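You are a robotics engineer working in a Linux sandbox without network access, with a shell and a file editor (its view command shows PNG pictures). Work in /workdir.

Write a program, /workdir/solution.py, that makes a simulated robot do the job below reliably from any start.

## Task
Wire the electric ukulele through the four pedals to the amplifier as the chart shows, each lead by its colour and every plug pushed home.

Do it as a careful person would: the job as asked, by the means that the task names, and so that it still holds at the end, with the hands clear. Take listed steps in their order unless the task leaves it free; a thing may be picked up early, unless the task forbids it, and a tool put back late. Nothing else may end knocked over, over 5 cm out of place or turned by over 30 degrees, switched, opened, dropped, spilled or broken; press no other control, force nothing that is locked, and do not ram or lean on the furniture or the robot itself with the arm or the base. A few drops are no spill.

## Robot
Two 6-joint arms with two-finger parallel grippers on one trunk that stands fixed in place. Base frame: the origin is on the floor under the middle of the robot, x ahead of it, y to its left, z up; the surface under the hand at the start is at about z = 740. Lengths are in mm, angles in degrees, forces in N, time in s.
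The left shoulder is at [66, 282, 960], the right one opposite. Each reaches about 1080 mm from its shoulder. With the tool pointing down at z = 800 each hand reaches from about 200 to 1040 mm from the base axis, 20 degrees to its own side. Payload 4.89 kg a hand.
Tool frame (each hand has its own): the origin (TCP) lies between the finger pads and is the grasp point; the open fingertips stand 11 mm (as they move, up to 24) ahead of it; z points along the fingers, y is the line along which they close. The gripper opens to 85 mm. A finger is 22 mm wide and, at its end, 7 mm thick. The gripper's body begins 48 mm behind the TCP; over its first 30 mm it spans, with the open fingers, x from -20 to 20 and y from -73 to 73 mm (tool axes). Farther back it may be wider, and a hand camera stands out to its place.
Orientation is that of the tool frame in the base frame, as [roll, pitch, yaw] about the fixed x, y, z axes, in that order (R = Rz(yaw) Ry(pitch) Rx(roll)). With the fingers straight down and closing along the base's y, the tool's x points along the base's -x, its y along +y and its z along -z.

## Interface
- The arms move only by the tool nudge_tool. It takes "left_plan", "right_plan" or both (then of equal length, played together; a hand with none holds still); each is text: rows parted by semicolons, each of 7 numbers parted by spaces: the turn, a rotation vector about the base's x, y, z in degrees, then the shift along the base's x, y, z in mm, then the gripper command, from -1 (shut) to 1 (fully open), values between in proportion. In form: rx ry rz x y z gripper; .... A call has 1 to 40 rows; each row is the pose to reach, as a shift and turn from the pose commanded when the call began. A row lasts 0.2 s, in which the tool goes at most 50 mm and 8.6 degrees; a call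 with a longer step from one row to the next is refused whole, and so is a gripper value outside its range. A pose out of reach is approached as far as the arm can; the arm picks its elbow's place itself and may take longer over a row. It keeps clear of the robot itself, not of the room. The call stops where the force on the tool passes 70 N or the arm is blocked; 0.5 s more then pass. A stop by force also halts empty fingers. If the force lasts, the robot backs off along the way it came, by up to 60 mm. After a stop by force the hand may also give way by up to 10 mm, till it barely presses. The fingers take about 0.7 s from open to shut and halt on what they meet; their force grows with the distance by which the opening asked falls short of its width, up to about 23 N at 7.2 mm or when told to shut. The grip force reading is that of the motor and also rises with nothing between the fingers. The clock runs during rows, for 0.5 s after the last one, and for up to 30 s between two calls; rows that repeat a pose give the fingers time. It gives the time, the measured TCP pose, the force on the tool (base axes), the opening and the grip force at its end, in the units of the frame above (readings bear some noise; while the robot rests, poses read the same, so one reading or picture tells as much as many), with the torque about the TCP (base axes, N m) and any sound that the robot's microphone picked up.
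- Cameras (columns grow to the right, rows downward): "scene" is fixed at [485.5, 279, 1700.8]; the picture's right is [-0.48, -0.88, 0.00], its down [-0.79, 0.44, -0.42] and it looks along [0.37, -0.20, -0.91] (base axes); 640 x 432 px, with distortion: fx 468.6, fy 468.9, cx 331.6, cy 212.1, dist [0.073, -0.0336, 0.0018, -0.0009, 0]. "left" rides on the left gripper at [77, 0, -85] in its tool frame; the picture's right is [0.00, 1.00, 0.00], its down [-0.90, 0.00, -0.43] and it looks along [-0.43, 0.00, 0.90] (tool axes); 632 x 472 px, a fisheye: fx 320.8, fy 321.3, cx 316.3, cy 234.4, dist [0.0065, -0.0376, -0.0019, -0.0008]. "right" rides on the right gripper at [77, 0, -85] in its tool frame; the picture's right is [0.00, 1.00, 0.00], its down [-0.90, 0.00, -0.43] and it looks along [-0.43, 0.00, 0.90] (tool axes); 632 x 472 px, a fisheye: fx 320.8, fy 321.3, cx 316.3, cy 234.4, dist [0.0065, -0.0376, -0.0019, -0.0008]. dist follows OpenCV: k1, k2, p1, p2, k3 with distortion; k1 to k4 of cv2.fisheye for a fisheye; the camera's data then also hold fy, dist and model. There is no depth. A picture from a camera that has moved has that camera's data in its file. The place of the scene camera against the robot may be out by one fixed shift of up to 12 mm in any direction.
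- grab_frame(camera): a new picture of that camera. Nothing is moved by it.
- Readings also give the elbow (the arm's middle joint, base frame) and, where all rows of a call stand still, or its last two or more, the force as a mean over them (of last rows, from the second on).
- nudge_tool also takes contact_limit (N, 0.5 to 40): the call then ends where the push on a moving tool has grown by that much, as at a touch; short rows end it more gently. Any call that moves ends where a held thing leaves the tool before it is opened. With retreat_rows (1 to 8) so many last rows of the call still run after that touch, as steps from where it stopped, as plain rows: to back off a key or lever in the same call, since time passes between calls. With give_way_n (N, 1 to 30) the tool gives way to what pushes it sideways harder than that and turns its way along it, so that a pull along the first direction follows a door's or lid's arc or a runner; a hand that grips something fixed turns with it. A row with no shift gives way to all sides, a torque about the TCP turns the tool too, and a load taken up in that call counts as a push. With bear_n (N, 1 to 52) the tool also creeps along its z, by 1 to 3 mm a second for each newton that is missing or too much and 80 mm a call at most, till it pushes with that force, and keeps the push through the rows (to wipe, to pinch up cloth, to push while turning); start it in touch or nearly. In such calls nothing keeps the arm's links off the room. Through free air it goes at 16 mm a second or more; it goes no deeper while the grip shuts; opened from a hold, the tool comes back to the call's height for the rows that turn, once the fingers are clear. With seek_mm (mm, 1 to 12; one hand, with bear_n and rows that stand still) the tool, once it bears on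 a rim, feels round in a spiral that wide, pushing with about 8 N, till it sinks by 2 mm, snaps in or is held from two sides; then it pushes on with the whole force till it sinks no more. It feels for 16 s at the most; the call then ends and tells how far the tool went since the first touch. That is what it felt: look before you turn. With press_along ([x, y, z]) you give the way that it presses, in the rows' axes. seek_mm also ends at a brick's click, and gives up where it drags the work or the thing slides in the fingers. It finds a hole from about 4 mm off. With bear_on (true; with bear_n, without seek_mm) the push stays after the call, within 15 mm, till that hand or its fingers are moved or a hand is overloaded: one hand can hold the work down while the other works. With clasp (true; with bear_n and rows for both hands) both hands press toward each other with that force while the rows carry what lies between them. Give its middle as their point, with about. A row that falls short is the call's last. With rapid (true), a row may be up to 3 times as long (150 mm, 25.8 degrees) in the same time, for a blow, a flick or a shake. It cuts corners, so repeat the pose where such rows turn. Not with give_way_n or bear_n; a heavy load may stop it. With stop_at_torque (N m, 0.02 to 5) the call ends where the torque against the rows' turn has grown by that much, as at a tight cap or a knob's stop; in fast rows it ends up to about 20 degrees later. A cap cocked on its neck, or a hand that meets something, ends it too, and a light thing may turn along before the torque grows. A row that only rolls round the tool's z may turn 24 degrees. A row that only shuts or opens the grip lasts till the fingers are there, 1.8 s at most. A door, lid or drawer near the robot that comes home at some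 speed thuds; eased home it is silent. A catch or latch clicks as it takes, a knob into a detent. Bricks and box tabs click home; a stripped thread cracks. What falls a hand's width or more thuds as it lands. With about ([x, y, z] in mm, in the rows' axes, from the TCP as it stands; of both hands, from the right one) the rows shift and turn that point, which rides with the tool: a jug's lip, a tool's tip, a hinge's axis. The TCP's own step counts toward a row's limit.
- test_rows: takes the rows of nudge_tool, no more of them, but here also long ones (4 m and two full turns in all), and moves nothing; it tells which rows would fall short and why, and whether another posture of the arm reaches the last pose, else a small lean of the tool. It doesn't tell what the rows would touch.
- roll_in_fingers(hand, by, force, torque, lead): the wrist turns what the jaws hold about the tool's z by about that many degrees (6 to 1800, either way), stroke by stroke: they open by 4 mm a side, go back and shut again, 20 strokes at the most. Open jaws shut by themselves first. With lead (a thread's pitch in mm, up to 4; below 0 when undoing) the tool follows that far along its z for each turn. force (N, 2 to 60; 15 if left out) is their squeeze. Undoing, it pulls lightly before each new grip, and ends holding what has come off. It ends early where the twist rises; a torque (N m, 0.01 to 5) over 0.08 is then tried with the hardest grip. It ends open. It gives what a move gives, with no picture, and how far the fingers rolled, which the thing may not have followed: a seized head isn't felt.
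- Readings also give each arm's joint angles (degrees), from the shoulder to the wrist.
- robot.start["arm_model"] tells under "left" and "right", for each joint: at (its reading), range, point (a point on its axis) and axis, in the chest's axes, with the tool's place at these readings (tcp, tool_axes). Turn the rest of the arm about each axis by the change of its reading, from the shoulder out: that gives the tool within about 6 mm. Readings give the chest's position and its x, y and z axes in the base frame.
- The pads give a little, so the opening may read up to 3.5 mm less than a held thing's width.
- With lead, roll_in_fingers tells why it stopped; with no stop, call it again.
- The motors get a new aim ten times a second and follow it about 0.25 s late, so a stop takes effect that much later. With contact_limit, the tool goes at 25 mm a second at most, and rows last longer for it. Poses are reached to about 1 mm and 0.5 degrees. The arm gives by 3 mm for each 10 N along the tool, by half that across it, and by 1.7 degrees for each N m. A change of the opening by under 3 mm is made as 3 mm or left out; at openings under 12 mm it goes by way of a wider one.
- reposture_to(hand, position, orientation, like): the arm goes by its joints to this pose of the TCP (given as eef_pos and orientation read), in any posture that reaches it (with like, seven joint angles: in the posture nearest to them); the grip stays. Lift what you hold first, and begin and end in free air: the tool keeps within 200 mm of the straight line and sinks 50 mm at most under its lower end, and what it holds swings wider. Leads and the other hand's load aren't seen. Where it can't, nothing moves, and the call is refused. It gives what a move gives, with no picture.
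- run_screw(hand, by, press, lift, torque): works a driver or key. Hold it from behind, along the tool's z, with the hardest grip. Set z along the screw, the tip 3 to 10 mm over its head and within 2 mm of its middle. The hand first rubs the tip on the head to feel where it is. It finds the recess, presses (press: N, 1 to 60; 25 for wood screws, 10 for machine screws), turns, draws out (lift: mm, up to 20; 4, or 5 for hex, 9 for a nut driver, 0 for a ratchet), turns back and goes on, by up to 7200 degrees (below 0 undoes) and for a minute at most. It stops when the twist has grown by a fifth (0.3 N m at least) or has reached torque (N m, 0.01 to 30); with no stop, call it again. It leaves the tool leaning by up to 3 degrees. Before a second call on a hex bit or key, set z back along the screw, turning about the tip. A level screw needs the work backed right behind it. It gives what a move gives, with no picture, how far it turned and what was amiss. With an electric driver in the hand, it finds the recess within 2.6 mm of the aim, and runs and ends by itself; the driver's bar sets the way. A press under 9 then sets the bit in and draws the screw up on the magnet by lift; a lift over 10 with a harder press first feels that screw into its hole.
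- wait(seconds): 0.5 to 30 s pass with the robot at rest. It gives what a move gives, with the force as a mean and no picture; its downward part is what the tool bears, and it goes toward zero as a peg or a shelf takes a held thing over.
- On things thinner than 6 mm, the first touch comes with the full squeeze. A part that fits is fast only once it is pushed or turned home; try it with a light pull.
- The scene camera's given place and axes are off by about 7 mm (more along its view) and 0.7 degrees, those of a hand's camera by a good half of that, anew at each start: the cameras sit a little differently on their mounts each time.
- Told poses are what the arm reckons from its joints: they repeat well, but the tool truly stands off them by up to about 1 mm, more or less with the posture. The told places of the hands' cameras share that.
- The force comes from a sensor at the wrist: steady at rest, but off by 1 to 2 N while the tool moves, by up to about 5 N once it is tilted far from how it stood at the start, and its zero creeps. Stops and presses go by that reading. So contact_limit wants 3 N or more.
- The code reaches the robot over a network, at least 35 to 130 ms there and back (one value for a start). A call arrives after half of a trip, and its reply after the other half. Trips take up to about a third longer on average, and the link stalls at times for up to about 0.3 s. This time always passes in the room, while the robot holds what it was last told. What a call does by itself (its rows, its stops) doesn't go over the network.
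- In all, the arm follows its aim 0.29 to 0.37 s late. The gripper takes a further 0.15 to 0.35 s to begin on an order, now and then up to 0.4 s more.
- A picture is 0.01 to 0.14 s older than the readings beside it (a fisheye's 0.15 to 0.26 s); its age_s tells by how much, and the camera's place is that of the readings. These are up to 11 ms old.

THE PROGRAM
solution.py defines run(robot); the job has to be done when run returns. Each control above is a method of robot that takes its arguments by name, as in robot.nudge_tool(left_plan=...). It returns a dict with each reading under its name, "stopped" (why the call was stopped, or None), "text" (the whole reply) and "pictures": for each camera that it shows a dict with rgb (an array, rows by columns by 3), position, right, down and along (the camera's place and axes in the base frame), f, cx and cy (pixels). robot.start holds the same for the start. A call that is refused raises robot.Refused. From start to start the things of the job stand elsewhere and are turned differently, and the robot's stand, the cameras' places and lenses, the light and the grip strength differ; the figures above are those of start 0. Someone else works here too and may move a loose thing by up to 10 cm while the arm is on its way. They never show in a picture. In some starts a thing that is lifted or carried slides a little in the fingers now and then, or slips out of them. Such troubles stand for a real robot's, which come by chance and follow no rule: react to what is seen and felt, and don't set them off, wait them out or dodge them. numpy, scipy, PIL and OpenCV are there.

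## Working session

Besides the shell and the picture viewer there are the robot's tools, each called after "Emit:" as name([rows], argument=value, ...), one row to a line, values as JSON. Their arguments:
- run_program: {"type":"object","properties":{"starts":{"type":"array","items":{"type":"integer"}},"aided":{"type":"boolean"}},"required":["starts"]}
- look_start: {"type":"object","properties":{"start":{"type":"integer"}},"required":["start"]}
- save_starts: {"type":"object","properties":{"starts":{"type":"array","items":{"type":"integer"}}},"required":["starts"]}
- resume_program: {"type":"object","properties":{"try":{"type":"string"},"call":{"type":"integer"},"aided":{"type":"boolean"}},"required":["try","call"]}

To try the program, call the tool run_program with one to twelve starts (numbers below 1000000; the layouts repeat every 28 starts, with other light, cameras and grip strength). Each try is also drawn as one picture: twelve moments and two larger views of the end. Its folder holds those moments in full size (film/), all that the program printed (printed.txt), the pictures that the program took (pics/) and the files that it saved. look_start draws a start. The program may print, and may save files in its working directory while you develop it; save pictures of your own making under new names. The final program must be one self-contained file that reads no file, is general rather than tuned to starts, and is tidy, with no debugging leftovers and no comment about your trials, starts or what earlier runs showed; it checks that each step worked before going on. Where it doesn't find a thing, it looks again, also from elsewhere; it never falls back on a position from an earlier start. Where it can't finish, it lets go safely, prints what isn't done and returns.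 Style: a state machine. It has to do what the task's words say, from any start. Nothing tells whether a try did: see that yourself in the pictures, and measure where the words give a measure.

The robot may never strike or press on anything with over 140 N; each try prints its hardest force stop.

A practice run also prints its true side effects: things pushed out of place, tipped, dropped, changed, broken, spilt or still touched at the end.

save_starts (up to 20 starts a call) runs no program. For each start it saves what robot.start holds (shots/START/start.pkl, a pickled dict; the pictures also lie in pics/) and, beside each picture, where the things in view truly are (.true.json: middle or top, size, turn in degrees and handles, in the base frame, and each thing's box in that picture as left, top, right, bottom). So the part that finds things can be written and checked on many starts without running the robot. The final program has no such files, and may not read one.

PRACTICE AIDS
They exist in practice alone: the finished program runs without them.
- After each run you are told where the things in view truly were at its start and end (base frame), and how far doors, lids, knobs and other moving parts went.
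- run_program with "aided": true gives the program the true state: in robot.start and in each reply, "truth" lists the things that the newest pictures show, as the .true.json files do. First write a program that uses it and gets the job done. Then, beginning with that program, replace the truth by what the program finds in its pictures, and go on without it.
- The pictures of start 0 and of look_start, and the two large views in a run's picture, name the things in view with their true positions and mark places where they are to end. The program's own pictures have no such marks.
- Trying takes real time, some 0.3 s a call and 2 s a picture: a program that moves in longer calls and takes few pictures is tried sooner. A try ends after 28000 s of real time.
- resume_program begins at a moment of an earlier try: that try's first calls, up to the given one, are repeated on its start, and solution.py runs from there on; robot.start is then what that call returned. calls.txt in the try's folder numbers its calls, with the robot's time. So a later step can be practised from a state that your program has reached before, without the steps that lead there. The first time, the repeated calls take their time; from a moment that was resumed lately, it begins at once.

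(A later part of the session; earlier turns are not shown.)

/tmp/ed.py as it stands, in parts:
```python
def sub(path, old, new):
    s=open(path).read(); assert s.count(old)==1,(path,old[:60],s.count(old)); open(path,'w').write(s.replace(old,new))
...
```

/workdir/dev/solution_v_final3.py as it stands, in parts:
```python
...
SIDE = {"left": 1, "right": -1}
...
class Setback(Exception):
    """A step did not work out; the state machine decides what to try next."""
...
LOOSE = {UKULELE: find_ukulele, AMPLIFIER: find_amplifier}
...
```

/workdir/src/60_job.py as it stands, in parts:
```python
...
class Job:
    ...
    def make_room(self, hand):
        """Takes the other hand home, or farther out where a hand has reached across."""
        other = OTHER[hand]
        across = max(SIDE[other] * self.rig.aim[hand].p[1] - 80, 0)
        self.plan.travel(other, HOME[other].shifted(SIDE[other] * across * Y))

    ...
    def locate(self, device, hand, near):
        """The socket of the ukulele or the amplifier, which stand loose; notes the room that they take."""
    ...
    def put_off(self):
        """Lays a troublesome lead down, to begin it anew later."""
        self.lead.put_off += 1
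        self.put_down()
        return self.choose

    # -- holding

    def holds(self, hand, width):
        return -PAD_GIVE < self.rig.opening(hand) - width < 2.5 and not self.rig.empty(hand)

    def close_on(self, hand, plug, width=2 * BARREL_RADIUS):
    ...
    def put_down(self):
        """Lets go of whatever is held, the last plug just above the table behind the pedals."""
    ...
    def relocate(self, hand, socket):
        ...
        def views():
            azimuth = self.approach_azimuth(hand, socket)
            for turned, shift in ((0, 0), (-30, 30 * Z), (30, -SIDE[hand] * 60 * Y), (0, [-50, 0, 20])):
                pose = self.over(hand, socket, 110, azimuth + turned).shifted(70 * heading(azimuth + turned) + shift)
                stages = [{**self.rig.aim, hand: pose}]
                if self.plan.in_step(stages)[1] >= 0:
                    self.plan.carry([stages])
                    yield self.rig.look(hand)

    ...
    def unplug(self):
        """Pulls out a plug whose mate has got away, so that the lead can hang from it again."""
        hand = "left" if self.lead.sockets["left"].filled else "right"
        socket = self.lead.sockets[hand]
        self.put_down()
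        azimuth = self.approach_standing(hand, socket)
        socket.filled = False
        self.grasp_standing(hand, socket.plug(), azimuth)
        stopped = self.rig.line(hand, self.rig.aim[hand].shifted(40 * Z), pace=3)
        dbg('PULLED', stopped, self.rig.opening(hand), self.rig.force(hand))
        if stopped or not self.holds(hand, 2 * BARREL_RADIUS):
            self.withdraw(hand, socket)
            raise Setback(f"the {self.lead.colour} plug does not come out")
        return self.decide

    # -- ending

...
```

```bash
cd /workdir && cat src/10_core.py src/30_sight.py
```

```text
"""Wire an electric ukulele through four pedals to an amplifier as a chart shows.

The plugs lie flat and go into sockets that face up.  So one hand lifts a lead by one plug, and the
other takes the plug that then hangs pin down.  The hands change roles, so that both plugs are held
upright, and each hand pushes its plug in until it snaps home.

Lengths are in mm, angles in degrees and forces in N; places are in the base frame unless noted.
"""
import copy
import itertools
from contextlib import suppress
from dataclasses import dataclass, field

import cv2
import numpy as np
from scipy.ndimage import maximum_filter
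from scipy.optimize import least_squares
from scipy.spatial.transform import Rotation

X, Y, Z = np.eye(3)
HANDS = ("left", "right")
SIDE = {"left": 1, "right": -1}
OTHER = {"left": "right", "right": "left"}
DOWN = np.diag([-1.0, 1.0, -1.0])

TABLE_Z = 740.0
FULL_OPENING = 85.0
FINGERTIP, FINGER_HALF_WIDTH, PAD_GIVE = 23.5, 11.0, 3.5


class Setback(Exception):
    """A step did not work out; the state machine decides what to try next."""


class Snag(Setback):
    """A gentle move was held back, as by a cable that has caught on something."""


# ---------------------------------------------------------------------------------------- geometry

def unit(v):
    v = np.asarray(v, float)
    return v / (np.linalg.norm(v, axis=-1, keepdims=True) + 1e-12)


def norm(v):
    return np.linalg.norm(v, axis=-1)


def dot(a, b):
    return np.sum(a * b, axis=-1)


def sin(angle):
    return np.sin(np.radians(angle))


def cos(angle):
    return np.cos(np.radians(angle))


def angle_of(y, x):
    return np.degrees(np.arctan2(y, x))


def heading(angle):
    return np.array([cos(angle), sin(angle), 0.0])


def turn(axis, angle):
    return Rotation.from_rotvec(unit(axis) * angle, degrees=True).as_matrix()


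def turn_between(a, b):
    """Size of the turn from frame a to frame b."""
    return np.degrees(np.arccos(np.clip((np.sum(a * b, axis=(-1, -2)) - 1) / 2, -1, 1)))


def normal_part(v, axis):
    return unit(v - axis * dot(v, axis)[..., None])


def frame_along(axis, side):
    """The frame with x along an axis and y toward a side."""
    side = normal_part(side, axis)
    return np.stack([axis, side, np.cross(axis, side)], -1)


@dataclass
class Pose:
    """A place and a frame; either may be a whole stack of them."""
    p: np.ndarray
    R: np.ndarray

    def __getitem__(self, i):
        return Pose(self.p[i], self.R[i])

    def shifted(self, by):
        return Pose(self.p + by, self.R)

    def backed(self, distance):
        return self.shifted(-distance * self.R[..., 2])

    def out(self, local):
        return self.p + self.R @ local

    def into(self, point):
        return (point - self.p) @ self.R

    @staticmethod
    def stack(poses):
        return Pose(np.array([a.p for a in poses]), np.array([a.R for a in poses]))

    @staticmethod
    def joined(stacks):
        return Pose(np.concatenate([a.p for a in stacks]), np.concatenate([a.R for a in stacks]))


def straight(starts, goals, step=8.0):
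    """Equally many poses along the straight way from each start to its goal, without the start."""
    sizes = [max(norm(b.p - a.p) / step, turn_between(a.R, b.R) / 2.5) for a, b in zip(starts, goals)]
    count = int(max(sizes)) + 1
    s = np.arange(1, count + 1)[:, None] / count
    spins = [Rotation.from_matrix(b.R @ a.R.T).as_rotvec() for a, b in zip(starts, goals)]
    return [Pose(a.p + s * (b.p - a.p), Rotation.from_rotvec(s * spin).as_matrix() @ a.R)
            for a, b, spin in zip(starts, goals, spins)]


def leaning(azimuth, lean):
    """The frame of a tool that points down and leans its wrist and camera toward an azimuth."""
    return turn(Z, azimuth - 180) @ turn(Y, -lean) @ DOWN


@dataclass
class Box:
    pose: Pose
    half: np.ndarray

    @staticmethod
    def standing(middle, yaw, size, foot):
        return Box(Pose(np.array([middle[0], middle[1], foot + size[2] / 2]), turn(Z, yaw)), np.array(size) / 2)

    def distance(self, points):
        d = np.abs(self.pose.into(points)) - self.half
        return norm(np.maximum(d, 0)) + np.minimum(d.max(axis=-1), 0)


# -------------------------------------------------------------------------------------------- arms

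def gripper_balls(opening):
    """Balls (x, y, z, radius) that cover the gripper, in the tool frame; the finger pads come first."""
    half = opening / 2
    tip = FINGERTIP - 12.5 * (opening / FULL_OPENING) ** 3
    pads = [(x, s * (half + 3.5), tip - z, 3.6) for s in (-1, 1) for x in (-7.5, 0, 7.5) for z in (3.6, 11, 19, 27)]
    rest = [(0, 0, -68, 24), (0, 0, -105, 42), (0, 0, -140, 42), (0, 0, -185, 45),
            (83, 0, -98, 22), (55, 0, -110, 12), (-42, 0, -88, 22)]
    for s in (-1, 1):
        rest += [(0, s * (half + 7), tip - 36, 12), (0, s * (half + 10), tip - 52, 17),
                 (0, s * (0.5 * half + 34), -48, 19), (0, s * (48 + 0.2 * half), -66, 19), (0, s * 25, -72, 24)]
    return np.array(pads + rest, float)


PAD_BALLS = 24


class Arm:
    """Closed-form kinematics of one arm with its elbow up; the left arm mirrors the right one."""

    def __init__(self, start, hand):
        model = start["arm_model"][hand]
        self.used = [i for i, axis in enumerate(model["axis"]) if np.any(axis)]
        point, axis = (np.array(model[k], float)[self.used] for k in ("point", "axis"))
        self.limits = np.array(model["range"], float)[self.used]
        self.base = np.array(start["chest position"]) + point[0]
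        self.mirror = np.array([1.0, -SIDE[hand], 1.0])
        self.upper = norm(np.cross(point[2] - point[1], axis[1]))
        self.fore = norm(np.cross(point[3] - point[2], axis[1]))
        self.offset = abs((point[5] - point[0]) @ axis[1])
        self.wrist = abs((point[5] - point[4]) @ axis[4])
        self.length = abs((model["tcp"] - point[4]) @ axis[5])

    @staticmethod
    def _plane(q0):
        zero = np.zeros_like(q0)
        return np.stack([cos(q0), sin(q0), zero], -1), np.stack([-sin(q0), cos(q0), zero], -1)

    def joints(self, pose):
        """Joint angles for a pose, and the angle left to the nearest limit or singular posture."""
        x, z = pose.R[..., 0] * self.mirror, pose.R[..., 2] * self.mirror
        centre = (pose.p - self.base) * self.mirror - self.length * z
        radius = np.maximum(norm(centre[..., :2]), self.offset)
        q0 = angle_of(centre[..., 1], centre[..., 0]) - np.degrees(np.arcsin(self.offset / radius))
        ahead, across = self._plane(q0)
        link = unit(np.cross(across, z))
        end = centre + self.wrist * link
        u, v = dot(end, ahead), end[..., 2]
        bend = (u * u + v * v - self.upper ** 2 - self.fore ** 2) / (2 * self.upper * self.fore)
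        q2 = np.degrees(np.arccos(np.clip(bend, -1, 1)))
        q1 = angle_of(u, v) - angle_of(self.fore * sin(q2), self.upper + self.fore * cos(q2))
        q3 = (q1 + q2 + angle_of(-link[..., 2], -dot(link, ahead)) + 77) % 360 - 77
        q4 = np.degrees(np.arccos(np.clip(dot(z, across), -1, 1)))
        q5 = angle_of(dot(np.cross(link, x), z), dot(link, x))
        q = np.stack([q0, q1, q2, q3, q4, q5], -1)
        spare = np.minimum(q - self.limits[:, 0], self.limits[:, 1] - q).min(axis=-1)
        return q, np.minimum.reduce([spare - 2, q2 - 14, q4 - 18, 162 - q4])

    def _chain(self, q):
        q0, q1, q2, q3, q4, q5 = (q[..., i] for i in range(6))
        ahead, across = self._plane(q0)

        def lean(angle):
            return ahead * sin(angle)[..., None] + Z * cos(angle)[..., None]

        elbow = self.upper * lean(q1)
        end = elbow + self.fore * lean(q1 + q2)
        link = -lean(90 - (q3 - q1 - q2))
        z = across * cos(q4)[..., None] + np.cross(link, across) * sin(q4)[..., None]
        x = link * cos(q5)[..., None] + np.cross(z, link) * sin(q5)[..., None]
        return elbow, end, across, link, x, z

    def pose(self, q):
        _, end, across, link, x, z = self._chain(q)
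        p = end + self.offset * across - self.wrist * link + self.length * z
        x, z = x * self.mirror, z * self.mirror
        return Pose(self.base + p * self.mirror, np.stack([x, np.cross(z, x), z], -1))

    def swing(self, a, b):
        """Poses from a to b, without a, with every joint turning evenly."""
        start, end = self.joints(a)[0], self.joints(b)[0]
        count = int(np.abs(end - start).dot([14, 14, 9, 5, 4, 3]) / 9) + 1
        return self.pose(start + np.arange(1, count + 1)[:, None] / count * (end - start))

    def balls(self, pose, opening):
        """Centres and radii of balls that cover gripper, wrist and forearm."""
        elbow, end, across, link, _, z = self._chain(self.joints(pose)[0])
        corner = end + self.offset * across
        centre = corner - self.wrist * link
        links = [centre - 15 * z, (centre + corner) / 2, corner + 15 * link, (corner + end) / 2, end - 10 * across]
        links += [end + s * (elbow - end) for s in (0.2, 0.4, 0.6, 0.8, 1.0)]
        gripper = gripper_balls(opening)
        held = pose.p[..., None, :] + gripper[:, :3] @ np.swapaxes(pose.R, -1, -2)
        centres = np.concatenate([held, self.base + np.stack(links, -2) * self.mirror], -2)
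        return centres, np.r_[gripper[:, 3], np.full(len(links), 52.0)]
# ------------------------------------------------------------------------------- colours, patterns

HUES = {"red": (1, 10), "orange": (30, 12), "yellow": (48, 9), "green": (128, 24),
        "teal": (180, 14), "blue": (218, 14), "purple": (267, 18)}


def ramp(value, low, high):
    return np.clip((value - low) / (high - low), 0, 1)


def tint(rgb, colour):
    """How much balanced colours (the table reads 100) look like the named one, from 0 to 1."""
    hue, saturation, value = np.moveaxis(cv2.cvtColor(rgb, cv2.COLOR_RGB2HSV), -1, 0)
    if colour == "white":
        return ramp(rgb.min(axis=-1), 90, 165) * ramp(saturation, 0.4, 0.25)
    if colour == "black":
        return ramp(value, 75, 45)
    middle, width = HUES[colour]
    off = np.abs((hue - middle + 180) % 360 - 180)
    return ramp(saturation, 0.22, 0.5) * ramp(off, width + 7, width) * ramp(value, 18, 32)


def grid(*axes):
    return np.stack(np.meshgrid(*axes, indexing="ij"), -1).astype(float)


def patch(middle, reach, step):
    """A level square of points round a middle."""
    span = np.arange(-reach, reach + step / 2, step)
    return np.asarray(middle, float) + grid(span, span, [0])[:, :, 0]


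def peaks(score, radius, floor):
    """Indices of the local maxima above a floor, the best first."""
    found = np.argwhere((score >= maximum_filter(score, 2 * radius + 1)) & (score > floor))
    return [tuple(i) for i in found[np.argsort(-score[tuple(found.T)])]]


def match(views, images, bright, dim, xs, ys, yaws):
    """Place (x, y, yaw) and contrast of the best fit of a pattern of bright and dim points."""
    points = np.vstack([bright, dim])

    def contrast(places, yaw):
        spots = places[:, None] + points @ turn(Z, yaw).T
        values = np.mean([view.sample(image, spots) for view, image in zip(views, images)], axis=0)
        high, low = values[:, :len(bright)], values[:, len(bright):]
        return high.mean(axis=1) - low.mean(axis=1) - 0.3 * (high.std(axis=1) + low.std(axis=1))

    steps = np.array([xs[1] - xs[0], ys[1] - ys[0], yaws[1] - yaws[0]], float)
    for _ in range(4):
        places = grid(xs, ys, [0]).reshape(-1, 3)
        scores = np.array([contrast(places, yaw) for yaw in yaws])
        i, j = np.unravel_index(scores.argmax(), scores.shape)
        best = np.r_[places[j, :2], yaws[i]]
        steps /= 2
        xs, ys, yaws = best[:, None] + steps[:, None] * np.arange(-4, 5)
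    return best, scores.max()


# ----------------------------------------------------------------------------------------- sockets

HOLE_RADIUS, RING_RADIUS, CLEAR_RADIUS = 3.4, 4.6, 8.5


def socket_marks(view, middle, reach, step=0.33):
    """Points on a level face that look like a socket, a dark hole in a ring; each with its score."""
    radius = norm(patch((0, 0, 0), step * round(CLEAR_RADIUS / step), step))
    inside = radius <= CLEAR_RADIUS
    shapes = [np.ones_like(radius)] + [ramp(radius, r - 0.9, r + 0.9) for r in (HOLE_RADIUS, RING_RADIUS)]
    basis, triangle = np.linalg.qr(np.stack([(shape * inside).ravel() for shape in shapes], -1))
    points = patch(middle, reach + CLEAR_RADIUS, step)
    value = view.sample(view.rgb.max(axis=-1), points)
    parts = np.stack([cv2.filter2D(value, -1, b.reshape(radius.shape)) for b in basis.T], -1)
    spread = cv2.filter2D(value * value, -1, inside.astype(float)) - parts[..., 0] ** 2
    rise = parts @ np.linalg.inv(triangle)[1]
    score = (parts[..., 1] ** 2 + parts[..., 2] ** 2) / (spread + 9 * inside.sum()) * (rise > 8)
    score[np.abs(points - middle).max(axis=-1) > reach] = 0
    marks = []
    for i, j in peaks(score, round(4 / step), 0.35):
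        near = np.s_[i - 2:i + 3, j - 2:j + 3]
        weight = np.maximum(score[near] - 0.9 * score[i, j], 0)[..., None]
        marks.append(((points[near] * weight).sum(axis=(0, 1)) / weight.sum(), score[i, j]))
    return marks


def face_tint(view, point, colour):
    """How much the face round a socket has the named colour."""
    ring = point + 7.5 * np.array([[heading(angle) for angle in range(0, 360, 20)]])
    return tint(view.sample(view.rgb, ring), colour).mean()


def adjust_cameras(rig, sightings, points):
    """Fits both cameras' mounts and the points to sightings (view, key, pixel); gives the points."""
    keys = list(points)
    views = list({id(view): view for view, _, _ in sightings}.values())
    guess = np.array([points[key] for key in keys])
    leeway = np.tile([3.0, 3.0, 8.0, 0.4, 0.4, 0.4], 2)

    def misfit(x):
        for view in views:
            view.remount(x[:12].reshape(2, 6)[HANDS.index(view.hand)])
        places = x[12:].reshape(-1, 3)
        errors = [(view.project(places[keys.index(key)]) - pixel) / 0.7 for view, key, pixel in sightings]
        return np.concatenate(errors + [x[:12] / leeway, (places - guess).ravel() / 10])

    x = least_squares(misfit, np.r_[np.zeros(12), guess.ravel()], loss="soft_l1").x
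    rig.mount = dict(zip(HANDS, x[:12].reshape(2, 6)))
    if np.median(np.abs(misfit(x))) > 2:
        raise Setback("the pictures of the pedals do not agree")
    dbg('calibration', len(sightings), np.median(np.abs(misfit(x))).round(2), x[:12].round(1))
    return dict(zip(keys, x[12:].reshape(-1, 3)))


# ------------------------------------------------------------------------------------------ pedals

PEDALS = ("white", "purple", "orange", "teal")
PEDAL_FACE_Z, PEDAL_SIZE, SOCKET_SPACING = 791.5, (90.0, 100.0, 62.0), 56.0


def find_pedal(views, colour):
    """The two sockets of the pedal of that colour, the left one first."""
    face = grid([-10, 20, 35], [-42, 0, 42], [PEDAL_FACE_Z]).reshape(-1, 3)
    rim = np.vstack([grid(*axes, [PEDAL_FACE_Z]).reshape(-1, 3)
                     for axes in (([-58, 58], [-35, 0, 35]), ([-25, 25], [-70, 70]))])
    fits = []
    for view in views:
        place, score = match([view], [cv2.blur(tint(view.rgb, colour), (5, 5))], face, rim,
                             np.arange(600, 840, 8), np.arange(-480, 480, 8), np.arange(-20, 21, 10))
        fits.append((score - abs(place[1] - view.eye.p[1]) / 1000, view, place))
    for _, view, place in sorted(fits, key=lambda fit: -fit[0]):
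        marks = [(point, score) for point, score in socket_marks(view, np.r_[place[:2], PEDAL_FACE_Z], 60, 0.5)
                 if face_tint(view, point, colour) > 0.4]
        pairs = [(s + t, a, b) for (a, s), (b, t) in itertools.permutations(marks, 2)
                 if abs(norm(a - b) - SOCKET_SPACING) < 3 and a[1] - b[1] > 0.8 * SOCKET_SPACING]
        if pairs:
            return max(pairs, key=lambda pair: pair[0])[1:]
    raise Setback(f"the {colour} pedal is not seen")


def word_width(view, socket):
    """How wide the word under a pedal's socket is."""
    across = np.arange(-17, 17.1, 0.5)
    area = socket + grid(np.arange(-22, -13, 0.5), across, [0])[:, :, 0]
    plain = view.sample(view.rgb, patch(socket + 9 * X, 2, 1)).mean(axis=(0, 1))
    ink = norm(view.sample(view.rgb, area) - plain).max(axis=0)
    return np.ptp(across[ink >= 0.6 * ink.max()])


def read_labels(colour, points, sightings):
    """A pedal's sockets as IN and OUT, by all the pictures in which they were seen: IN is half as wide as OUT."""
    widths = [[word_width(view, points[key]) for view, key, _ in sightings if key == (colour, i)] for i in (0, 1)]
    dbg('labels', colour, widths)
    if all(widths):
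        for i in (0, 1):
            if 0.35 < np.median(widths[i]) / np.median(widths[1 - i]) < 0.7:
                return points[colour, i], points[colour, 1 - i]
    raise Setback(f"the labels on the {colour} pedal cannot be read")


# ------------------------------------------------------------------------------ ukulele, amplifier

UKULELE, AMPLIFIER = "red", "black"
UKULELE_FACE_Z, AMP_FACE_Z, AMP_SIZE, AMP_SOCKET = 776.5, 840.0, (108.0, 126.0, 112.0), (34.5, 33.0, 0.0)


def find_ukulele(view, near):
    """The socket in the ukulele's red body, and the room that the body takes."""
    points = patch(np.r_[near[:2], UKULELE_FACE_Z], 240, 4)
    body = cv2.blur(tint(view.sample(view.rgb, points), UKULELE), (15, 15)) > 0.8
    if body.sum() > 100:
        for point, score in socket_marks(view, np.median(points[body], axis=0), 130, 0.5):
            if score > 0.75 and face_tint(view, point, UKULELE) > 0.7:
                return point, Box.standing(point + [70, 55, 0], 0, (270, 180, 46), TABLE_Z)
    raise Setback("the ukulele's socket is not seen")


def find_amplifier(view, near):
    """The amplifier's socket and box, found by its pale knobs and lettering on the dark top."""
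    pale = np.vstack([grid([-41, -35], [-37, -31, -3, 3, 31, 37], [AMP_FACE_Z + 11]).reshape(-1, 3),
                      grid([-7], [-17, -10, 8, 22], [AMP_FACE_Z]).reshape(-1, 3), [(14, 32, AMP_FACE_Z)]])
    dark = np.vstack([grid([-38], [-53, -17, 17, 53] * 2, [AMP_FACE_Z + 6]).reshape(-1, 3),
                      grid([15, 30, 44], [-48, -20, 8, 52], [AMP_FACE_Z]).reshape(-1, 3),
                      grid([-10], [-48, 48], [AMP_FACE_Z]).reshape(-1, 3)])
    paleness = cv2.blur(ramp(view.rgb.min(axis=-1), 45, 140) + ramp(view.rgb.max(axis=-1), 45, 170), (5, 5)) / 2
    place, score = match([view], [paleness], pale, dark, near[0] + np.arange(-190, 150, 5),
                         near[1] + np.arange(-220, 180, 5), np.arange(-72, 73, 8))
    box = Box.standing(place, place[2], AMP_SIZE, TABLE_Z)
    marks = socket_marks(view, np.r_[box.pose.out(AMP_SOCKET)[:2], AMP_FACE_Z], 7)
    if score < 0.55 or not marks:
        raise Setback("the amplifier's socket is not seen")
    return marks[0][0], box


LOOSE = {UKULELE: find_ukulele, AMPLIFIER: find_amplifier}


# ------------------------------------------------------------------------------------------- chart

LEAD_COLOURS = ("red", "yellow", "green", "blue", "white")
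CHART_LEAN, CHART_SIZE = 30.0, (420.0, 310.0)
CHART_ROWS, CHART_COLUMN = 38.0 + 48.0 * np.arange(4, -1, -1), 129.0


def on_chart(across, up):
    """Points on the chart, which faces -x and has the middle of its foot at the origin."""
    flat = grid(across, up).reshape(-1, 2)
    return flat[:, :1] * Y + flat[:, 1:] * (sin(CHART_LEAN) * X + cos(CHART_LEAN) * Z) + TABLE_Z * Z


def read_chart(views):
    """The chart's rows as (device out, lead, device in), devices by their colour, and the chart's box."""
    labels = on_chart([side * CHART_COLUMN + d for side in (-1, 1) for d in (-60, 60)],
                      np.r_[CHART_ROWS - 11, CHART_ROWS + 11])
    paper = np.vstack([on_chart([-160, -100, 100, 160], np.r_[CHART_ROWS + 24, CHART_ROWS[-1] - 26]),
                       on_chart([-203, 203], CHART_ROWS), on_chart([-53, 53], CHART_ROWS + 15)])
    inks = [1 - view.rgb.min(axis=-1) / cv2.dilate(view.rgb.max(axis=-1) + 1, np.ones((25, 25))) for view in views]
    place, _ = match(views, [cv2.blur(ink, (3, 3)) for ink in inks], labels, paper,
                     np.arange(900, 1260, 7), np.arange(-350, 350, 10), np.arange(-40, 41, 4))
    frame = Pose(np.r_[place[:2], 0], turn(Z, place[2]))

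    def colours(view, across, up):
        return view.sample(view.rgb, (frame.p + on_chart(across, up) @ frame.R.T)[None])

    def column(middle, width, height, names):
        likeness = np.zeros((len(CHART_ROWS), len(names)))
        for view, (row, up) in itertools.product(views, enumerate(CHART_ROWS)):
            cell = colours(view, middle + np.linspace(-width, width, 25), up + np.linspace(-height, height, 7))
            cell *= 170 / (np.median(colours(view, [-53, -45, 45, 53], up + np.array([-16, 16])), axis=1) + 1)
            likeness[row] += [0.2 if name == "white" else tint(cell, name).mean() for name in names]
        if sorted(likeness.argmax(axis=1)) != list(range(len(names))):
            raise Setback("the chart cannot be read")
        return [names[i] for i in likeness.argmax(axis=1)]

    rows = zip(column(CHART_COLUMN, 60, 14, (UKULELE,) + PEDALS), column(0, 45, 4, LEAD_COLOURS),
               column(-CHART_COLUMN, 60, 14, (AMPLIFIER,) + PEDALS))
    middle = frame.out(on_chart([0], [CHART_SIZE[1] / 2])[0])
    return list(rows), Box(Pose(middle, frame.R @ turn(Y, CHART_LEAN)), np.r_[3, CHART_SIZE] / 2)
```

```bash
cd /workdir && cat src/40_plugs.py; cat dev/hooks.py dev/stub.py dev/inject2.py dev/inject3.py dev/x.py dev/ed.py
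```

```text
# ------------------------------------------------------------------------------------------- plugs

BARREL_RADIUS, PIN_RADIUS, CABLE_RADIUS = 7.0, 3.0, 2.0
BARREL_HALF, PIN_LENGTH, BOOT_LENGTH = 14.0, 30.0, 10.0


@dataclass
class Plug:
    """The middle of a plug's barrel and the direction of its pin."""
    centre: np.ndarray
    axis: np.ndarray

    @property
    def tip(self):
        return self.centre + (BARREL_HALF + PIN_LENGTH) * self.axis

    def out_of(self, pose):
        return Plug(pose.out(self.centre), pose.R @ self.axis)

    def into(self, pose):
        return Plug(pose.into(self.centre), self.axis @ pose.R)


def holding(held, plug, azimuth):
    """The tool pose that puts a held plug (tool frame) where plug is, with the wrist toward an azimuth."""
    R = frame_along(plug.axis, heading(azimuth)) @ frame_along(held.axis, -Z).T
    return Pose(plug.centre - R @ held.centre, R)


def outline_model():
    """Rows of a plug's outline: along, across, depth seen from behind and from the front, normal, weight."""
    rows = []
    for side in (-1, 1):
        rows += [(along, side * BARREL_RADIUS, 0, 0, 0, side, 1.0) for along in np.linspace(-12, 12, 9)]
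        rows += [(along, side * PIN_RADIUS, 0, 0, 0, side, 0.7) for along in np.linspace(21, 40, 6)]
        rows += [(along, side * across, 0, 0, 0, side, 1.0) for along, across in ((-18, 3.6), (-20, 3.3), (-22, 3.0))]
        for across in (1.5, 3.5, 5.0):
            depth = np.sqrt(6.7 ** 2 - across ** 2)
            rows.append((BARREL_HALF, side * across, -depth, depth, 1, 0, 1.5))
        rows += [(-BARREL_HALF, side * 5.2, 4.2, -4.2, -1, 0, 1.5), (-BARREL_HALF, side * 1.5, -3.7, -6.5, -1, 0, 1.5)]
    rows += [(-BARREL_HALF - BOOT_LENGTH, 0, -2, -2.5, -1, 0, 1.0), (BARREL_HALF + PIN_LENGTH, 0, 0, 0, 1, 0, 1.0)]
    return np.array(rows)


OUTLINE = outline_model()
PLUG_BALLS = np.array([(along, CABLE_RADIUS) for along in range(-54, -20, 8)]  # along the axis, and radius
                      + [(-19, 4), (-9, 7), (0, 7), (9, 7), (19, 3), (26, 3), (33, 3), (40, 3)])
BARREL_SPOTS = grid([-7, 0, 7], [-3.5, 0, 3.5], [0]).reshape(-1, 3)
BOOT_SPOTS = np.array([(-17, 0, 0), (-19, -1.5, 0), (-19, 1.5, 0), (-21, 0, 0)], float)
FLANK_SPOTS = np.vstack([grid([-8, 0, 8], [-12, 12], [0]), grid([24, 31, 38], [-6.5, 6.5], [0])]).reshape(-1, 3)
COARSE = (2.0, 2.0, 2.0, 1.5, 1.5, 1.0, 1.0)
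FINE = (0.7, 0.7, 0.5, 0.5, 0.35, 0.35, 0.25, 0.25)


def close_to(plug, leeway):
    """A cost for fits that stray from a plug; it decides only what the pictures leave open."""
    def cost(centres, axes):
        return (norm(centres - plug.centre) ** 2 + norm(30 * (axes - plug.axis)) ** 2) / (10 * leeway) ** 2

    return cost


class PlugFit:
    """Fits the outline of a plug of one colour to several pictures."""

    def __init__(self, views, colour, shaded=True):
        self.views, self.layers = views, []
        for view in views:
            rgb = cv2.GaussianBlur(view.rgb, (0, 0), 0.7)
            paint = tint(rgb * (2 if shaded else 1), colour).astype(np.float32)
            self.layers.append((np.sqrt(rgb + 10), paint, ramp(rgb.max(axis=-1), 85, 40)))

    def evidence(self, centres, axes, spread):
        """For each view and guessed plug: outline sharp, barrel painted, boot dark, surroundings painted too."""
        found = []
        for view, (shade, paint, boot) in zip(self.views, self.layers):
            ray = centres - view.eye.p
            across = unit(np.cross(axes, ray))
            basis = np.stack([axes, across, np.cross(across, axes)], -2)
            slant = dot(axes, unit(ray))[:, None]
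            depth = np.where(slant > 0, OUTLINE[:, 2], OUTLINE[:, 3])
            edge = centres[:, None] + OUTLINE[:, :2] @ basis[:, :2] + depth[..., None] * basis[:, 2:]
            step = OUTLINE[:, 4:6] @ basis[:, :2] * np.maximum(spread, norm(ray) / view.focal[0])[:, None, None]
            jump = norm(view.sample(shade, edge + step) - view.sample(shade, edge - step))
            sharp = (jump / (jump + 2.5)) @ OUTLINE[:, 6] / OUTLINE[:, 6].sum()
            barrel, heel, flank = (centres[:, None] + spots @ basis
                                   for spots in (BARREL_SPOTS, BOOT_SPOTS, FLANK_SPOTS))
            heel += (6 * np.minimum(slant, 0) * axes)[:, None]  # from the pin's side the barrel hides part of the boot
            mottled = norm(np.diff(view.sample(shade, barrel).reshape(-1, 3, 3, 3), axis=1)).mean(axis=(1, 2))
            found.append((sharp, view.sample(paint, barrel).mean(axis=1) * ramp(mottled, 4, 1.5),
                          view.sample(boot, heel).mean(axis=1), view.sample(paint, flank).mean(axis=1)))
        return np.array(found)

    def score(self, centres, axes, spread):
        sharp, painted, dark, _ = self.evidence(centres, axes, spread).mean(axis=0)
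        return sharp + (0.4 * painted + 0.3 * dark) * min(spread, 1)

    def refine(self, plug, spreads, cost=lambda centres, axes: 0):
        """Climbs to the best fit nearby, with an ever narrower look at the outline."""
        random = np.random.default_rng(0)
        centre, axis = plug.centre, plug.axis
        for spread in spreads:
            centres = centre + random.normal(size=(160, 3)) * spread
            axes = unit(axis + random.normal(size=(160, 3)) * spread / 20)
            best = np.argsort(cost(centres, axes) - self.score(centres, axes, spread))[:12]
            centre, axis = centres[best].mean(axis=0), unit(axes[best].mean(axis=0))
        return Plug(centre, axis)

    def quality(self, plug):
        """The kinds of evidence for one plug, as means over the views."""
        return self.evidence(plug.centre[None], plug.axis[None], 0.8).mean(axis=0)[:, 0]

    def candidates(self, centres, axes, cost):
        """Fits that start from the best of the guessed plugs, apart or opposed, each with its quality."""
        scores = np.concatenate([self.score(centres[i:i + 2000], axes[i:i + 2000], 2.0)
                                 for i in range(0, len(centres), 2000)] or [[]])
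        fits = []
        while len(fits) < 12 and (scores > 0.5).any():
            i = scores.argmax()
            plug = self.refine(Plug(centres[i], axes[i]), COARSE + FINE, cost)
            fits.append((plug, self.quality(plug)))
            scores[(norm(centres - centres[i]) < 11) & (axes @ axes[i] > 0)] = 0
        return sorted(fits, key=lambda fit: -fit[1] @ [1, 0.3, 0.2, 0])


def find_lying(view, colour, middle, reach, hidden):
    """The plugs of a colour that lie on the table within reach of a middle, the clearest first."""
    level = TABLE_Z + BARREL_RADIUS
    points = patch(np.r_[middle[:2], level], reach, 2.5)
    paint = cv2.blur(tint(view.sample(view.rgb, points), colour), (3, 3))
    lumps = paint - cv2.morphologyEx(paint, cv2.MORPH_OPEN, np.ones((15, 15)))
    seeds = points[(lumps > 0.3) & (lumps > 0.8 * maximum_filter(lumps, 7))]
    seeds = seeds[~hidden(view.eye.p, seeds)]
    directions = np.array([heading(angle) for angle in range(0, 360, 12)])

    def cost(centres, axes):
        return (np.maximum(level - centres[:, 2], 0) + np.abs(centres[:, 2] - level) / 10) / 30 + axes[:, 2] ** 2 / 2

    plugs = []
    guesses = np.repeat(seeds, len(directions), 0), np.tile(directions, (len(seeds), 1))
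    for plug, (sharp, painted, dark, spilled) in PlugFit([view], colour, shaded=False).candidates(*guesses, cost):
        apart = all(norm(plug.centre - other.centre) > 12 for other in plugs)
        dbg_fit(plug, (sharp, painted, dark, spilled))
        if sharp > 0.33 and painted > 0.5 and dark > 0.2 and spilled < 0.4 and apart:
            plugs.append(plug)
    return plugs[:2]


def room_among(plugs, spot, axis, opening):
    """The gap between lying plugs and the space in which open fingers come down on a spot and close."""
    jaws = Box(Pose(spot, turn(Z, angle_of(axis[1], axis[0]))), np.array([FINGER_HALF_WIDTH, opening / 2 + 7, 30]))
    along, radii = PLUG_BALLS.T
    gaps = [(jaws.distance(plug.centre + along[:, None] * plug.axis) - radii).min() for plug in plugs]
    return min(gaps, default=np.inf)


def clutter(view, plug, along, aside, radius, opening):
    """How much of the table is covered where open fingers would come down and close on a part of a lying plug."""
    across = aside + np.arange(-opening / 2 - 9, opening / 2 + 10)
    spots = grid(along + np.linspace(-13, 13, 14), across[np.abs(across) > radius + 2], [0])[:, :, 0]
    rgb = view.sample(view.rgb, plug.centre + spots @ np.array([plug.axis, np.cross(Z, plug.axis), Z]))
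    return np.mean((np.ptp(rgb, axis=-1) > 28) | (rgb.min(axis=-1) > 130) | (rgb.max(axis=-1) < 45))


def find_hanging(views, colour, around):
    """The plug that hangs, pin down, somewhere around a point."""
    fit = PlugFit(views, colour)
    span = np.arange(-100, 100, 2.5)
    points = around + grid(span, span, np.arange(-40, 110, 2.5)).reshape(len(span) ** 2, -1, 3)
    dark = np.min([view.sample(cv2.blur(boot, (3, 3)), points) for view, (*_, boot) in zip(views, fit.layers)], axis=0)
    boots = points[(dark > 0.5) & (dark >= maximum_filter(dark, 3) - 0.2)]
    tilts = unit([-Z] + [tilt * heading(angle) - Z for tilt in (0.17, 0.36) for angle in range(0, 360, 40)])
    axes = np.tile(tilts, (len(boots), 1))
    centres = np.repeat(boots, len(tilts), 0) + (BARREL_HALF + BOOT_LENGTH / 2) * axes
    for view, (_, paint, _) in zip(views, fit.layers):
        pixels = np.clip(view.project(centres)[:, ::-1].astype(int), 0, np.array(paint.shape) - 1)
        painted = paint[tuple(pixels.T)] > 0.2
        centres, axes = centres[painted], axes[painted]
    for plug, (sharp, painted, dark, _) in fit.candidates(centres, axes, lambda centres, axes: (1 + axes[:, 2]) / 4):
        dbg_fit(plug, (sharp, painted, dark, _))
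        if len(views) > 1 and sharp > 0.3 and painted > 0.4 and dark > 0.4:
            return plug
    raise Setback(f"the hanging {colour} plug is not seen")


def find_held(views, colour, held):
    """The plug between the fingers, in the tool frame: as it was held, unless it has clearly slid or turned."""
    fit = PlugFit([view.in_tool_frame() for view in views], colour)
    shifts = grid(np.arange(-12, 13, 2), [0], np.arange(-12, 13, 2)).reshape(-1, 3)
    turned = [turn(Y, angle) @ held.axis for angle in range(-30, 31, 5)]
    centres, axes = np.tile(held.centre + shifts, (len(turned), 1)), np.repeat(turned, len(shifts), 0)
    cost = close_to(held, 6.0)
    i = np.argmax(fit.score(centres, axes, 1.5) - cost(centres, axes))
    plug = fit.refine(Plug(centres[i], axes[i]), COARSE[3:] + FINE, cost)
    sharp, sharp_before = fit.quality(plug)[0], fit.quality(fit.refine(held, FINE, close_to(held, 0.7)))[0]
    dbg('hold', (plug.centre - held.centre).round(1), (plug.tip - held.tip).round(1), round(sharp, 2), round(sharp_before, 2))
    return plug if sharp > max(0.45, sharp_before + 0.025) else held


def stand_out(views, colour, seated, point):
    """How far the plug in the socket at a point is seen to stand above its seat; infinite for a bare hole."""
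    views = [view for view in views
             if norm(view.project(seated.centre) - view.centre) < SIGHT_RADIUS and norm(view.eye.p - point) < 380]
    if not views:
        return 0.0
    heights = np.arange(-4, PIN_LENGTH, 0.5)
    scores = PlugFit(views, colour).score(seated.centre + heights[:, None] * Z, np.tile(-Z, (len(heights), 1)), 0.8)
    bare = any(score > 0.7 for view in views for _, score in socket_marks(view, point, 3))
    dbg('stand_out', colour, heights[scores.argmax()], scores.max().round(2), bare)
    if scores.max() > 0.7:
        return heights[scores.argmax()]
    return np.inf if bare else 0.0


def stirred(before, after):
    """Whether anything has moved between two pictures from the same place."""
    change = cv2.blur(after.rgb / after.rgb.mean() - before.rgb / before.rgb.mean(), (5, 5))
    return (np.abs(change).max(axis=-1) > 0.2).sum() > 25
import pickle, time, os, traceback, builtins
DEV = dict(calls=0, views=[], state='', t0=time.time())
def dbg(*a):
    with open('log.txt', 'a') as f: builtins.print(*a, file=f)
def dbg_fit(*a): pass
def print(*a, **k):
    dbg(f"!! [{DEV['calls']}]", *a); builtins.print(f"[{DEV['calls']}]", *a, flush=True)
class Counted:
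    def __init__(s, r): s._r = r; s.start = r.start; s.Refused = r.Refused
    def __getattr__(s, n):
        f = getattr(s._r, n)
        def g(**k):
            DEV['calls'] += 1
            r = f(**k); DEV['last'] = r
            if r.get('time') is not None: DEV['time'] = r['time']
            if (r.get('stopped') or r.get('heard')) and 'seek_mm' not in k: dbg(f"   [{DEV['calls']}] {r.get('heard','')} {r.get('stopped')}"[:200])
            return r
        return g
_look = Rig.look
def look(self, hand):
    v = _look(self, hand); v.truth = DEV['last'].get('truth')
    d = {k: x for k, x in vars(v).items() if k != 'rgb'}; d.update({k: (d[k].p, d[k].R) for k in ('tool', 'told', 'eye')})
    job = DEV['job']
    d.update(state=DEV['state'], call=DEV['calls'], gain=self.gain[hand], colour=job.lead and job.lead.colour,
             held={h: p and (p.centre, p.axis) for h, p in job.held.items()}, other=(lambda P: (P.p, P.R))(self.measured(OTHER[hand])))
    os.makedirs('v', exist_ok=True); pickle.dump(d, open(f"v/{DEV['calls']:04d}.pkl", 'wb'))
    return v
Rig.look = look
class _P(pickle.Pickler):
    def persistent_id(s, o):
        if isinstance(o, Counted): return 'robot'
        if isinstance(o, type) and o.__name__ in globals() and globals()[o.__name__] is o: return o.__name__
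def _save(job, name):
    rd = job.rig.reading; job.rig.reading = {k: v for k, v in rd.items() if k != 'pictures'}
    fl, job.failed = job.failed, None
    os.makedirs('s', exist_ok=True)
    try: _P(open(f"s/{DEV['calls']:04d}_{name}.pkl", 'wb')).dump((job, name, DEV['calls']))
    except Exception as e: dbg('nosave', e)
    job.rig.reading = rd; job.failed = fl
def _wrap(name):
    f = getattr(Job, name)
    def g(self):
        DEV['state'] = name; DEV['job'] = self
        dbg(f"[{DEV['calls']}] t={DEV.get('time',0):.0f} real={time.time()-DEV['t0']:.0f} {name} {self.lead.colour if self.lead else ''}")
        _save(self, name)
        if 'AT' in globals():
            nxt = AT(self, name)
            if nxt is not None: return nxt or None
        return f(self)
    g.__name__ = name
    setattr(Job, name, g)
for _n in 'survey find pick_up take dangle insert unplug slacken put_off inspect reseat finish'.split(): _wrap(_n)
def run(robot):
    r = Counted(robot)
    if 'RESUME' in globals():
        class U(pickle.Unpickler):
            def persistent_load(s, i): return r if i == 'robot' else globals()[i]
        job, name, DEV['calls'] = U(open(RESUME, 'rb')).load()
        job.rig.reading = robot.start; DEV['job'] = job
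        if 'PATCH' in globals(): PATCH(job)
        first = getattr(job, name); job.survey = lambda: (job.__dict__.pop('survey'), first)[1]
    else: job = Job(r)
    DEV['job'] = job
    try: job.run()
    except Exception: print(traceback.format_exc())
    print('END time', DEV.get('time'), 'real', round(time.time() - DEV['t0']))
_find_hanging, _find_lying = find_hanging, find_lying
def true_plugs(view, colour):
    return [t for t in view.truth or [] if t['name'] == colour + ' plug']
def find_hanging(views, colour, near):
    ts = [t for t in true_plugs(views[-1], colour) if t['centre'][2] < 1200]
    try: p = _find_hanging(views, colour, near)
    except Setback:
        dbg('   hanging MISSED', len(views), ts and (ts[0]['centre'], ts[0]['tilt'])); raise
    if ts: dbg('   true hanging', (ts[0]['centre'], ts[0]['tilt']), 'err', np.round(p.centre + 10 * p.axis - ts[0]['centre'], 1))
    return p
def find_lying(view, colour, middle, reach, hidden):
    ps = _find_lying(view, colour, middle, reach, hidden)
    ts = [np.array(t['centre']) for t in true_plugs(view, colour)]
    if reach != 60: dbg('   lying err', [round(float(min([norm(p.centre + 10 * p.axis - t) for t in ts] or [-1])), 1) for p in ps], 'true', [t.tolist() for t in ts])
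    return ps
SEEN = {}; RND = []
def AT(job, name):
    if not job.lead: return
    rig = job.rig
    if not RND:
        RND.append(np.random.default_rng(int(abs(rig.robot.start['left_eef_pos'][0] * 10 + rig.robot.start['right_eef_pos'][1] * 1000)))); r = RND[0]
        for l in job.leads:
            for s in l.sockets.values():
                if s.device in LOOSE:
                    d = heading(r.uniform(0, 360)) * r.uniform(60, 100); s.point = s.point + d
                    b = job.plan.solid[s.device]; b.pose = b.pose.shifted(d); dbg('INJECT moved', s.device, d.round())
        RND.append(dict(zip(LEAD_COLOURS, r.permutation(['last', 'aloft', 'pair', 'slide', 'slide']))))
    r = RND[0]; c = job.lead.colour; k = (c, name); SEEN[k] = n = SEEN.get(k, 0) + 1; ev = RND[1][c]
    def slip(h):
        dbg('INJECT slip', c, h, name, rig.aim[h].p.round()); rig.grip(h, 24); rig.wait(1); rig.grip(h, 0)
    if name == 'pick_up' and n == 1 and ev == 'slide':
        d = heading(r.uniform(0, 360)) * r.uniform(40, 100); p = job.pinch; dbg('INJECT lead moved', d.round())
        p.pose = p.pose.shifted(d); p.plug = Plug(p.plug.centre + d, p.plug.axis); p.spot = p.spot + d
    if name == 'insert' and n == 2 and ev == 'last':
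        slip([h for h in HANDS if job.held[h]][0]); return job.decide
    if name == 'take' and n == 1 and ev == 'aloft':
        h = [h for h in HANDS if job.held[h]][0]; slip(h); return job.decide
    if name == 'insert' and n == 1 and ev == 'pair':
        slip(HANDS[r.integers(2)]); return job.decide
    if name == 'insert' and n == 1 and ev == 'slide':
        for h in HANDS:
            p = job.held[h]; d = r.uniform(-6, 6, 3) * [1, 0, 1]; a = r.uniform(-12, 12); dbg('INJECT slide', h, d.round(1), round(a))
            job.held[h] = Plug(p.centre + d, turn(Y, a) @ p.axis)
SEEN = {}; RND = []
def AT(job, name):
    if not job.lead: return
    rig = job.rig
    if not RND:
        RND.append(np.random.default_rng(int(abs(rig.robot.start['left_eef_pos'][0] * 10 + rig.robot.start['right_eef_pos'][1] * 1000)))); r = RND[0]
        RND.append(dict(zip(LEAD_COLOURS, r.permutation([1, 2, 1, 2, 0]))))
    c = job.lead.colour; k = (c, name); SEEN[k] = n = SEEN.get(k, 0) + 1
    if name == 'take' and n == RND[1][c]:
        h = [h for h in HANDS if job.held[h]][0]
        dbg('INJECT slip', c, h, name, rig.aim[h].p.round()); rig.grip(h, 24); rig.wait(1); rig.grip(h, 0)
        return job.decide
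RESUME='/workdir/runs/053_start548/s/0189_take.pkl'
def PATCH(job): job.ready['right']=False
def AT(job,name):
    if job.lead.colour!='red': return False
    dbg('   T',[(a['name'],a['centre'],a.get('turn_deg',a.get('turn'))) for a in job.rig.reading.get('truth',[]) if a['name'].startswith('red')])
def sub(path, old, new):
    s=open(path).read(); assert s.count(old)==1,(path,old[:60],s.count(old)); open(path,'w').write(s.replace(old,new))
def between(path,a,b,new):
    s=open(path).read(); i=s.index(a); j=s.index(b,i); open(path,'w').write(s[:i]+new+s[j:])
C,R,S,G,P,J=['/workdir/src/'+n+'.py' for n in '10_core 20_rig 30_sight 40_plugs 50_plan 60_job'.split()]
```

```bash
cd /workdir && ls runs | sed 's/_start.*//' | sort | uniq -c | tail -30; grep -h PUSHED runs/04[0-9]*/log.txt runs/05*/log.txt runs/03[5-9]*/log.txt 2>/dev/null | awk '{print $3, $4}' | sort | uniq -c; grep -c CAUGHT runs/0[345]*/log.txt | grep -v ':0'
```

```text
      1 025
      1 026
      8 027
      6 028
      7 029
      6 030
      6 031
      6 033
      2 034
      1 035
      1 036
      1 037
      6 038
      2 039
      1 040
      1 041
      1 042
      1 043
      1 044
      1 045
      1 046
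      1 047
      6 048
     12 049
      1 050
      1 051
      1 052
      8 053
      1 054
      1 055
     13 left 110
      1 left 120
     41 left 150
      1 left 170
      4 left 180
     12 left 190
      2 left 200
      1 right -110
      1 right -120
     32 right -150
      7 right -160
      4 right -180
     14 right -190
      4 right -200
runs/033_start520/log.txt:5
runs/035_start520/log.txt:1
runs/036_start520/log.txt:2
runs/041_start1/log.txt:5
runs/053_start530/log.txt:1
runs/053_start539/log.txt:1
runs/053_start542/log.txt:15
```

```bash
cd /workdir && sed -n '/0*244\] /,$p' runs/053_start542/log.txt | cut -c1-220 | head -80; cat runs/053_start542/printed.txt | tail -20
```

```text
[244] t=777 real=718 insert blue
hold [1.7 0.5 5. ] [1.4 0.5 5.2] 0.57 0.38
marks [(array([ 0.4, -0.3,  0. ]), np.float64(0.94))]
PUSHED blue right -200 0 depth 2.0 None [-0.7  2.3  7.5] [[0.0, 0.3, -0.4]]
PUSHED blue right -200 6 depth 2.2 None [ 0.5 -0.2  7.9] [[-0.5, 0.2, 0.0]]
PUSHED blue right -200 -6 depth 8.0 None [-0.5  0.4  1.7] [[0.7, 3.9, -4.7]]
closed right 14.4 [ 4.4 -0.2 16.3] [ 0.64  -0.     0.768]
   [260]  stopped in row 12 (right hand): the force on the tool changed by as much as was asked; the commanded pose now lies on the row's line, as far along as the tool got
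PRESSED 8.0 10.2 False [-2.1 -0.6  2.7]
closed right 14.4 [ 4.  -0.2 17.2] [ 0.64  -0.003  0.768]
   [265] snap stopped in row 25 (right hand): the force on the tool changed by as much as was asked; the commanded pose now lies on the row's line, as far along as the tool got
PRESSED 10.2 30.8 True [-2.8 -0.4  3.6]
   [267]  stopped in row 3 (right hand): the force on the tool changed by as much as was asked; the commanded pose now lies on the row's line, as far along as the tool got
CAUGHT right [ 751. -153.  826.] [ 712. -139.  879.] [ 3.1 -1.3 -5.8]
   [269]  stopped in row 2 (right hand): the force on the tool changed by as much as was asked; the commanded pose now lies on the row's line, as far along as the tool got
CAUGHT right [ 734. -147.  844.] [ 696. -149.  869.] [ 3.9  0.2 -4.8]
   [271]  stopped in row 4 (right hand): the force on the tool changed by as much as was asked; the commanded pose now lies on the row's line, as far along as the tool got
CAUGHT right [ 729. -145.  855.] [ 798. -144.  889.] [-2.5  1.1 -7. ]
   [273]  stopped in row 3 (right hand): the force on the tool changed by as much as was asked; the commanded pose now lies on the row's line, as far along as the tool got
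CAUGHT right [ 743. -138.  858.] [730. -76. 883.] [ 1.9 -0.6 -5.3]
   [275]  stopped in row 2 (right hand): the force on the tool changed by as much as was asked; the commanded pose now lies on the row's line, as far along as the tool got
CAUGHT right [ 738. -130.  865.] [ 732. -179.  865.] [ 1.7  6.7 -3.4]
   [277]  stopped in row 1 (right hand): the force on the tool changed by as much as was asked; the commanded pose now lies on the row's line, as far along as the tool got
CAUGHT right [ 732. -146.  874.] [ 722. -144.  879.] [ 2.4 -0.2 -5.2]
   [279]  stopped in row 1 (right hand): the force on the tool changed by as much as was asked; the commanded pose now lies on the row's line, as far along as the tool got
CAUGHT right [ 721. -144.  885.] [ 719. -145.  880.] [ 3.4  0.1 -6.9]
   [281]  stopped in row 2 (right hand): the force on the tool changed by as much as was asked; the commanded pose now lies on the row's line, as far along as the tool got
CAUGHT right [ 728. -144.  885.] [ 760. -142.  892.] [-2.3 -1.5 -7.9]
   [283]  stopped in row 1 (right hand): the force on the tool changed by as much as was asked; the commanded pose now lies on the row's line, as far along as the tool got
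CAUGHT right [ 742. -136.  894.] [ 734. -122.  894.] [ 1.4 -1.8 -9. ]
   [285]  stopped in row 1 (right hand): the force on the tool changed by as much as was asked; the commanded pose now lies on the row's line, as far along as the tool got
CAUGHT right [ 733. -131.  898.] [ 731. -134.  895.] [ 3.   5.  -9.3]
   [287]  stopped in row 1 (right hand): the force on the tool changed by as much as was asked; the commanded pose now lies on the row's line, as far along as the tool got
CAUGHT right [ 729. -128.  901.] [ 727. -129.  895.] [  3.9   0.5 -10.6]
   [289]  stopped in row 1 (right hand): the force on the tool changed by as much as was asked; the commanded pose now lies on the row's line, as far along as the tool got
CAUGHT right [ 724. -128.  902.] [ 722. -129.  895.] [  5.4   0.3 -12.2]
   [291]  stopped in row 2 (right hand): the force on the tool changed by as much as was asked; the commanded pose now lies on the row's line, as far along as the tool got
CAUGHT right [ 731. -127.  901.] [ 749. -128.  901.] [  0.1  -2.5 -13. ]
   [293]  stopped in row 1 (right hand): the force on the tool changed by as much as was asked; the commanded pose now lies on the row's line, as far along as the tool got
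CAUGHT right [ 742. -121.  907.] [ 740. -118.  901.] [  1.3  -5.1 -14.2]
   [295]  stopped in row 1 (right hand): the force on the tool changed by as much as was asked; the commanded pose now lies on the row's line, as far along as the tool got
CAUGHT right [ 739. -127.  908.] [ 737. -131.  904.] [  2.7   2.7 -11.3]
!! [296] insert: the right hand is caught on a cable
[296] t=927 real=867 finish blue
   [299]  stopped in row 1 (right hand): the force on the tool changed by as much as was asked; the commanded pose now lies on the row's line, as far along as the tool got
!! [299] Not done: these leads are not home at both ends: yellow, green
!! [299] END time 934.4 real 875
[296] insert: the right hand is caught on a cable
[299] Not done: these leads are not home at both ends: yellow, green
[299] END time 934.4 real 875
```

```bash
cd /workdir && cat > dev/e.py <<'EOF'
from ed import *
sub(J, '''            raise Setback(f"the {self.lead.colour} plug does not come out")
        return self.decide
''', '''            raise Setback(f"the {self.lead.colour} plug does not come out")
        self.ready[hand] = False  # it is to be handed over too, so that the cable arches upward again
        return self.decide
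''')
sub(J, '''            for turned, shift in ((0, 0), (-30, 30 * Z), (30, -SIDE[hand] * 60 * Y), (0, [-50, 0, 20])):
''', '''            for turned, shift in ((0, 0), (-30, 30 * Z), (30, -SIDE[hand] * 60 * Y), (0, [-50, 0, 20]),
                                  (0, [-120, SIDE[hand] * 40, 20]), (0, [60, SIDE[hand] * 60, 40])):
''')
sub(J, '''        self.lead.put_off += 1
        self.put_down()
        return self.choose
''', '''        self.lead.put_off += 1
        self.put_down()
        for hand, socket in self.lead.sockets.items():
            if socket.device in LOOSE and not socket.filled:
                with suppress(Setback):
                    self.make_room(hand)
                    socket.point = self.locate(socket.device, hand, socket.point)
        return self.choose
''')
sub(J, '"""Lays a troublesome lead down, to begin it anew later."""', '"""Lays a troublesome lead down, to begin it anew later, and looks where its loose device now stands."""')
EOF
dev/py e.py; ls runs/053_start542 runs/053_start542/film; cat dev/sv.py; ls runs/053_start542/v | tail -12
```

```text
runs/053_start542:
calls.txt
film
film.png
log.txt
pics
printed.txt
s
solution.py
v

runs/053_start542/film:
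00_0s.png
01_26s.png
02_61s.png
03_90s.png
04_144s.png
05_208s.png
06_283s.png
07_366s.png
08_466s.png
09_592s.png
10_781s.png
11_934s.png
import sys
from views import *
a=sys.argv
V=runviews(a[1],int(a[2]),int(a[3])); print([v.call for v in V])
show(V,cols=int(a[4]) if len(a)>4 else 4,scale=float(a[5]) if len(a)>5 else 0.75,crop=tuple(map(int,a[6].split(','))) if len(a)>6 else None)
0208.pkl
0210.pkl
0212.pkl
0219.pkl
0221.pkl
0223.pkl
0225.pkl
0228.pkl
0232.pkl
0234.pkl
0246.pkl
0248.pkl
```

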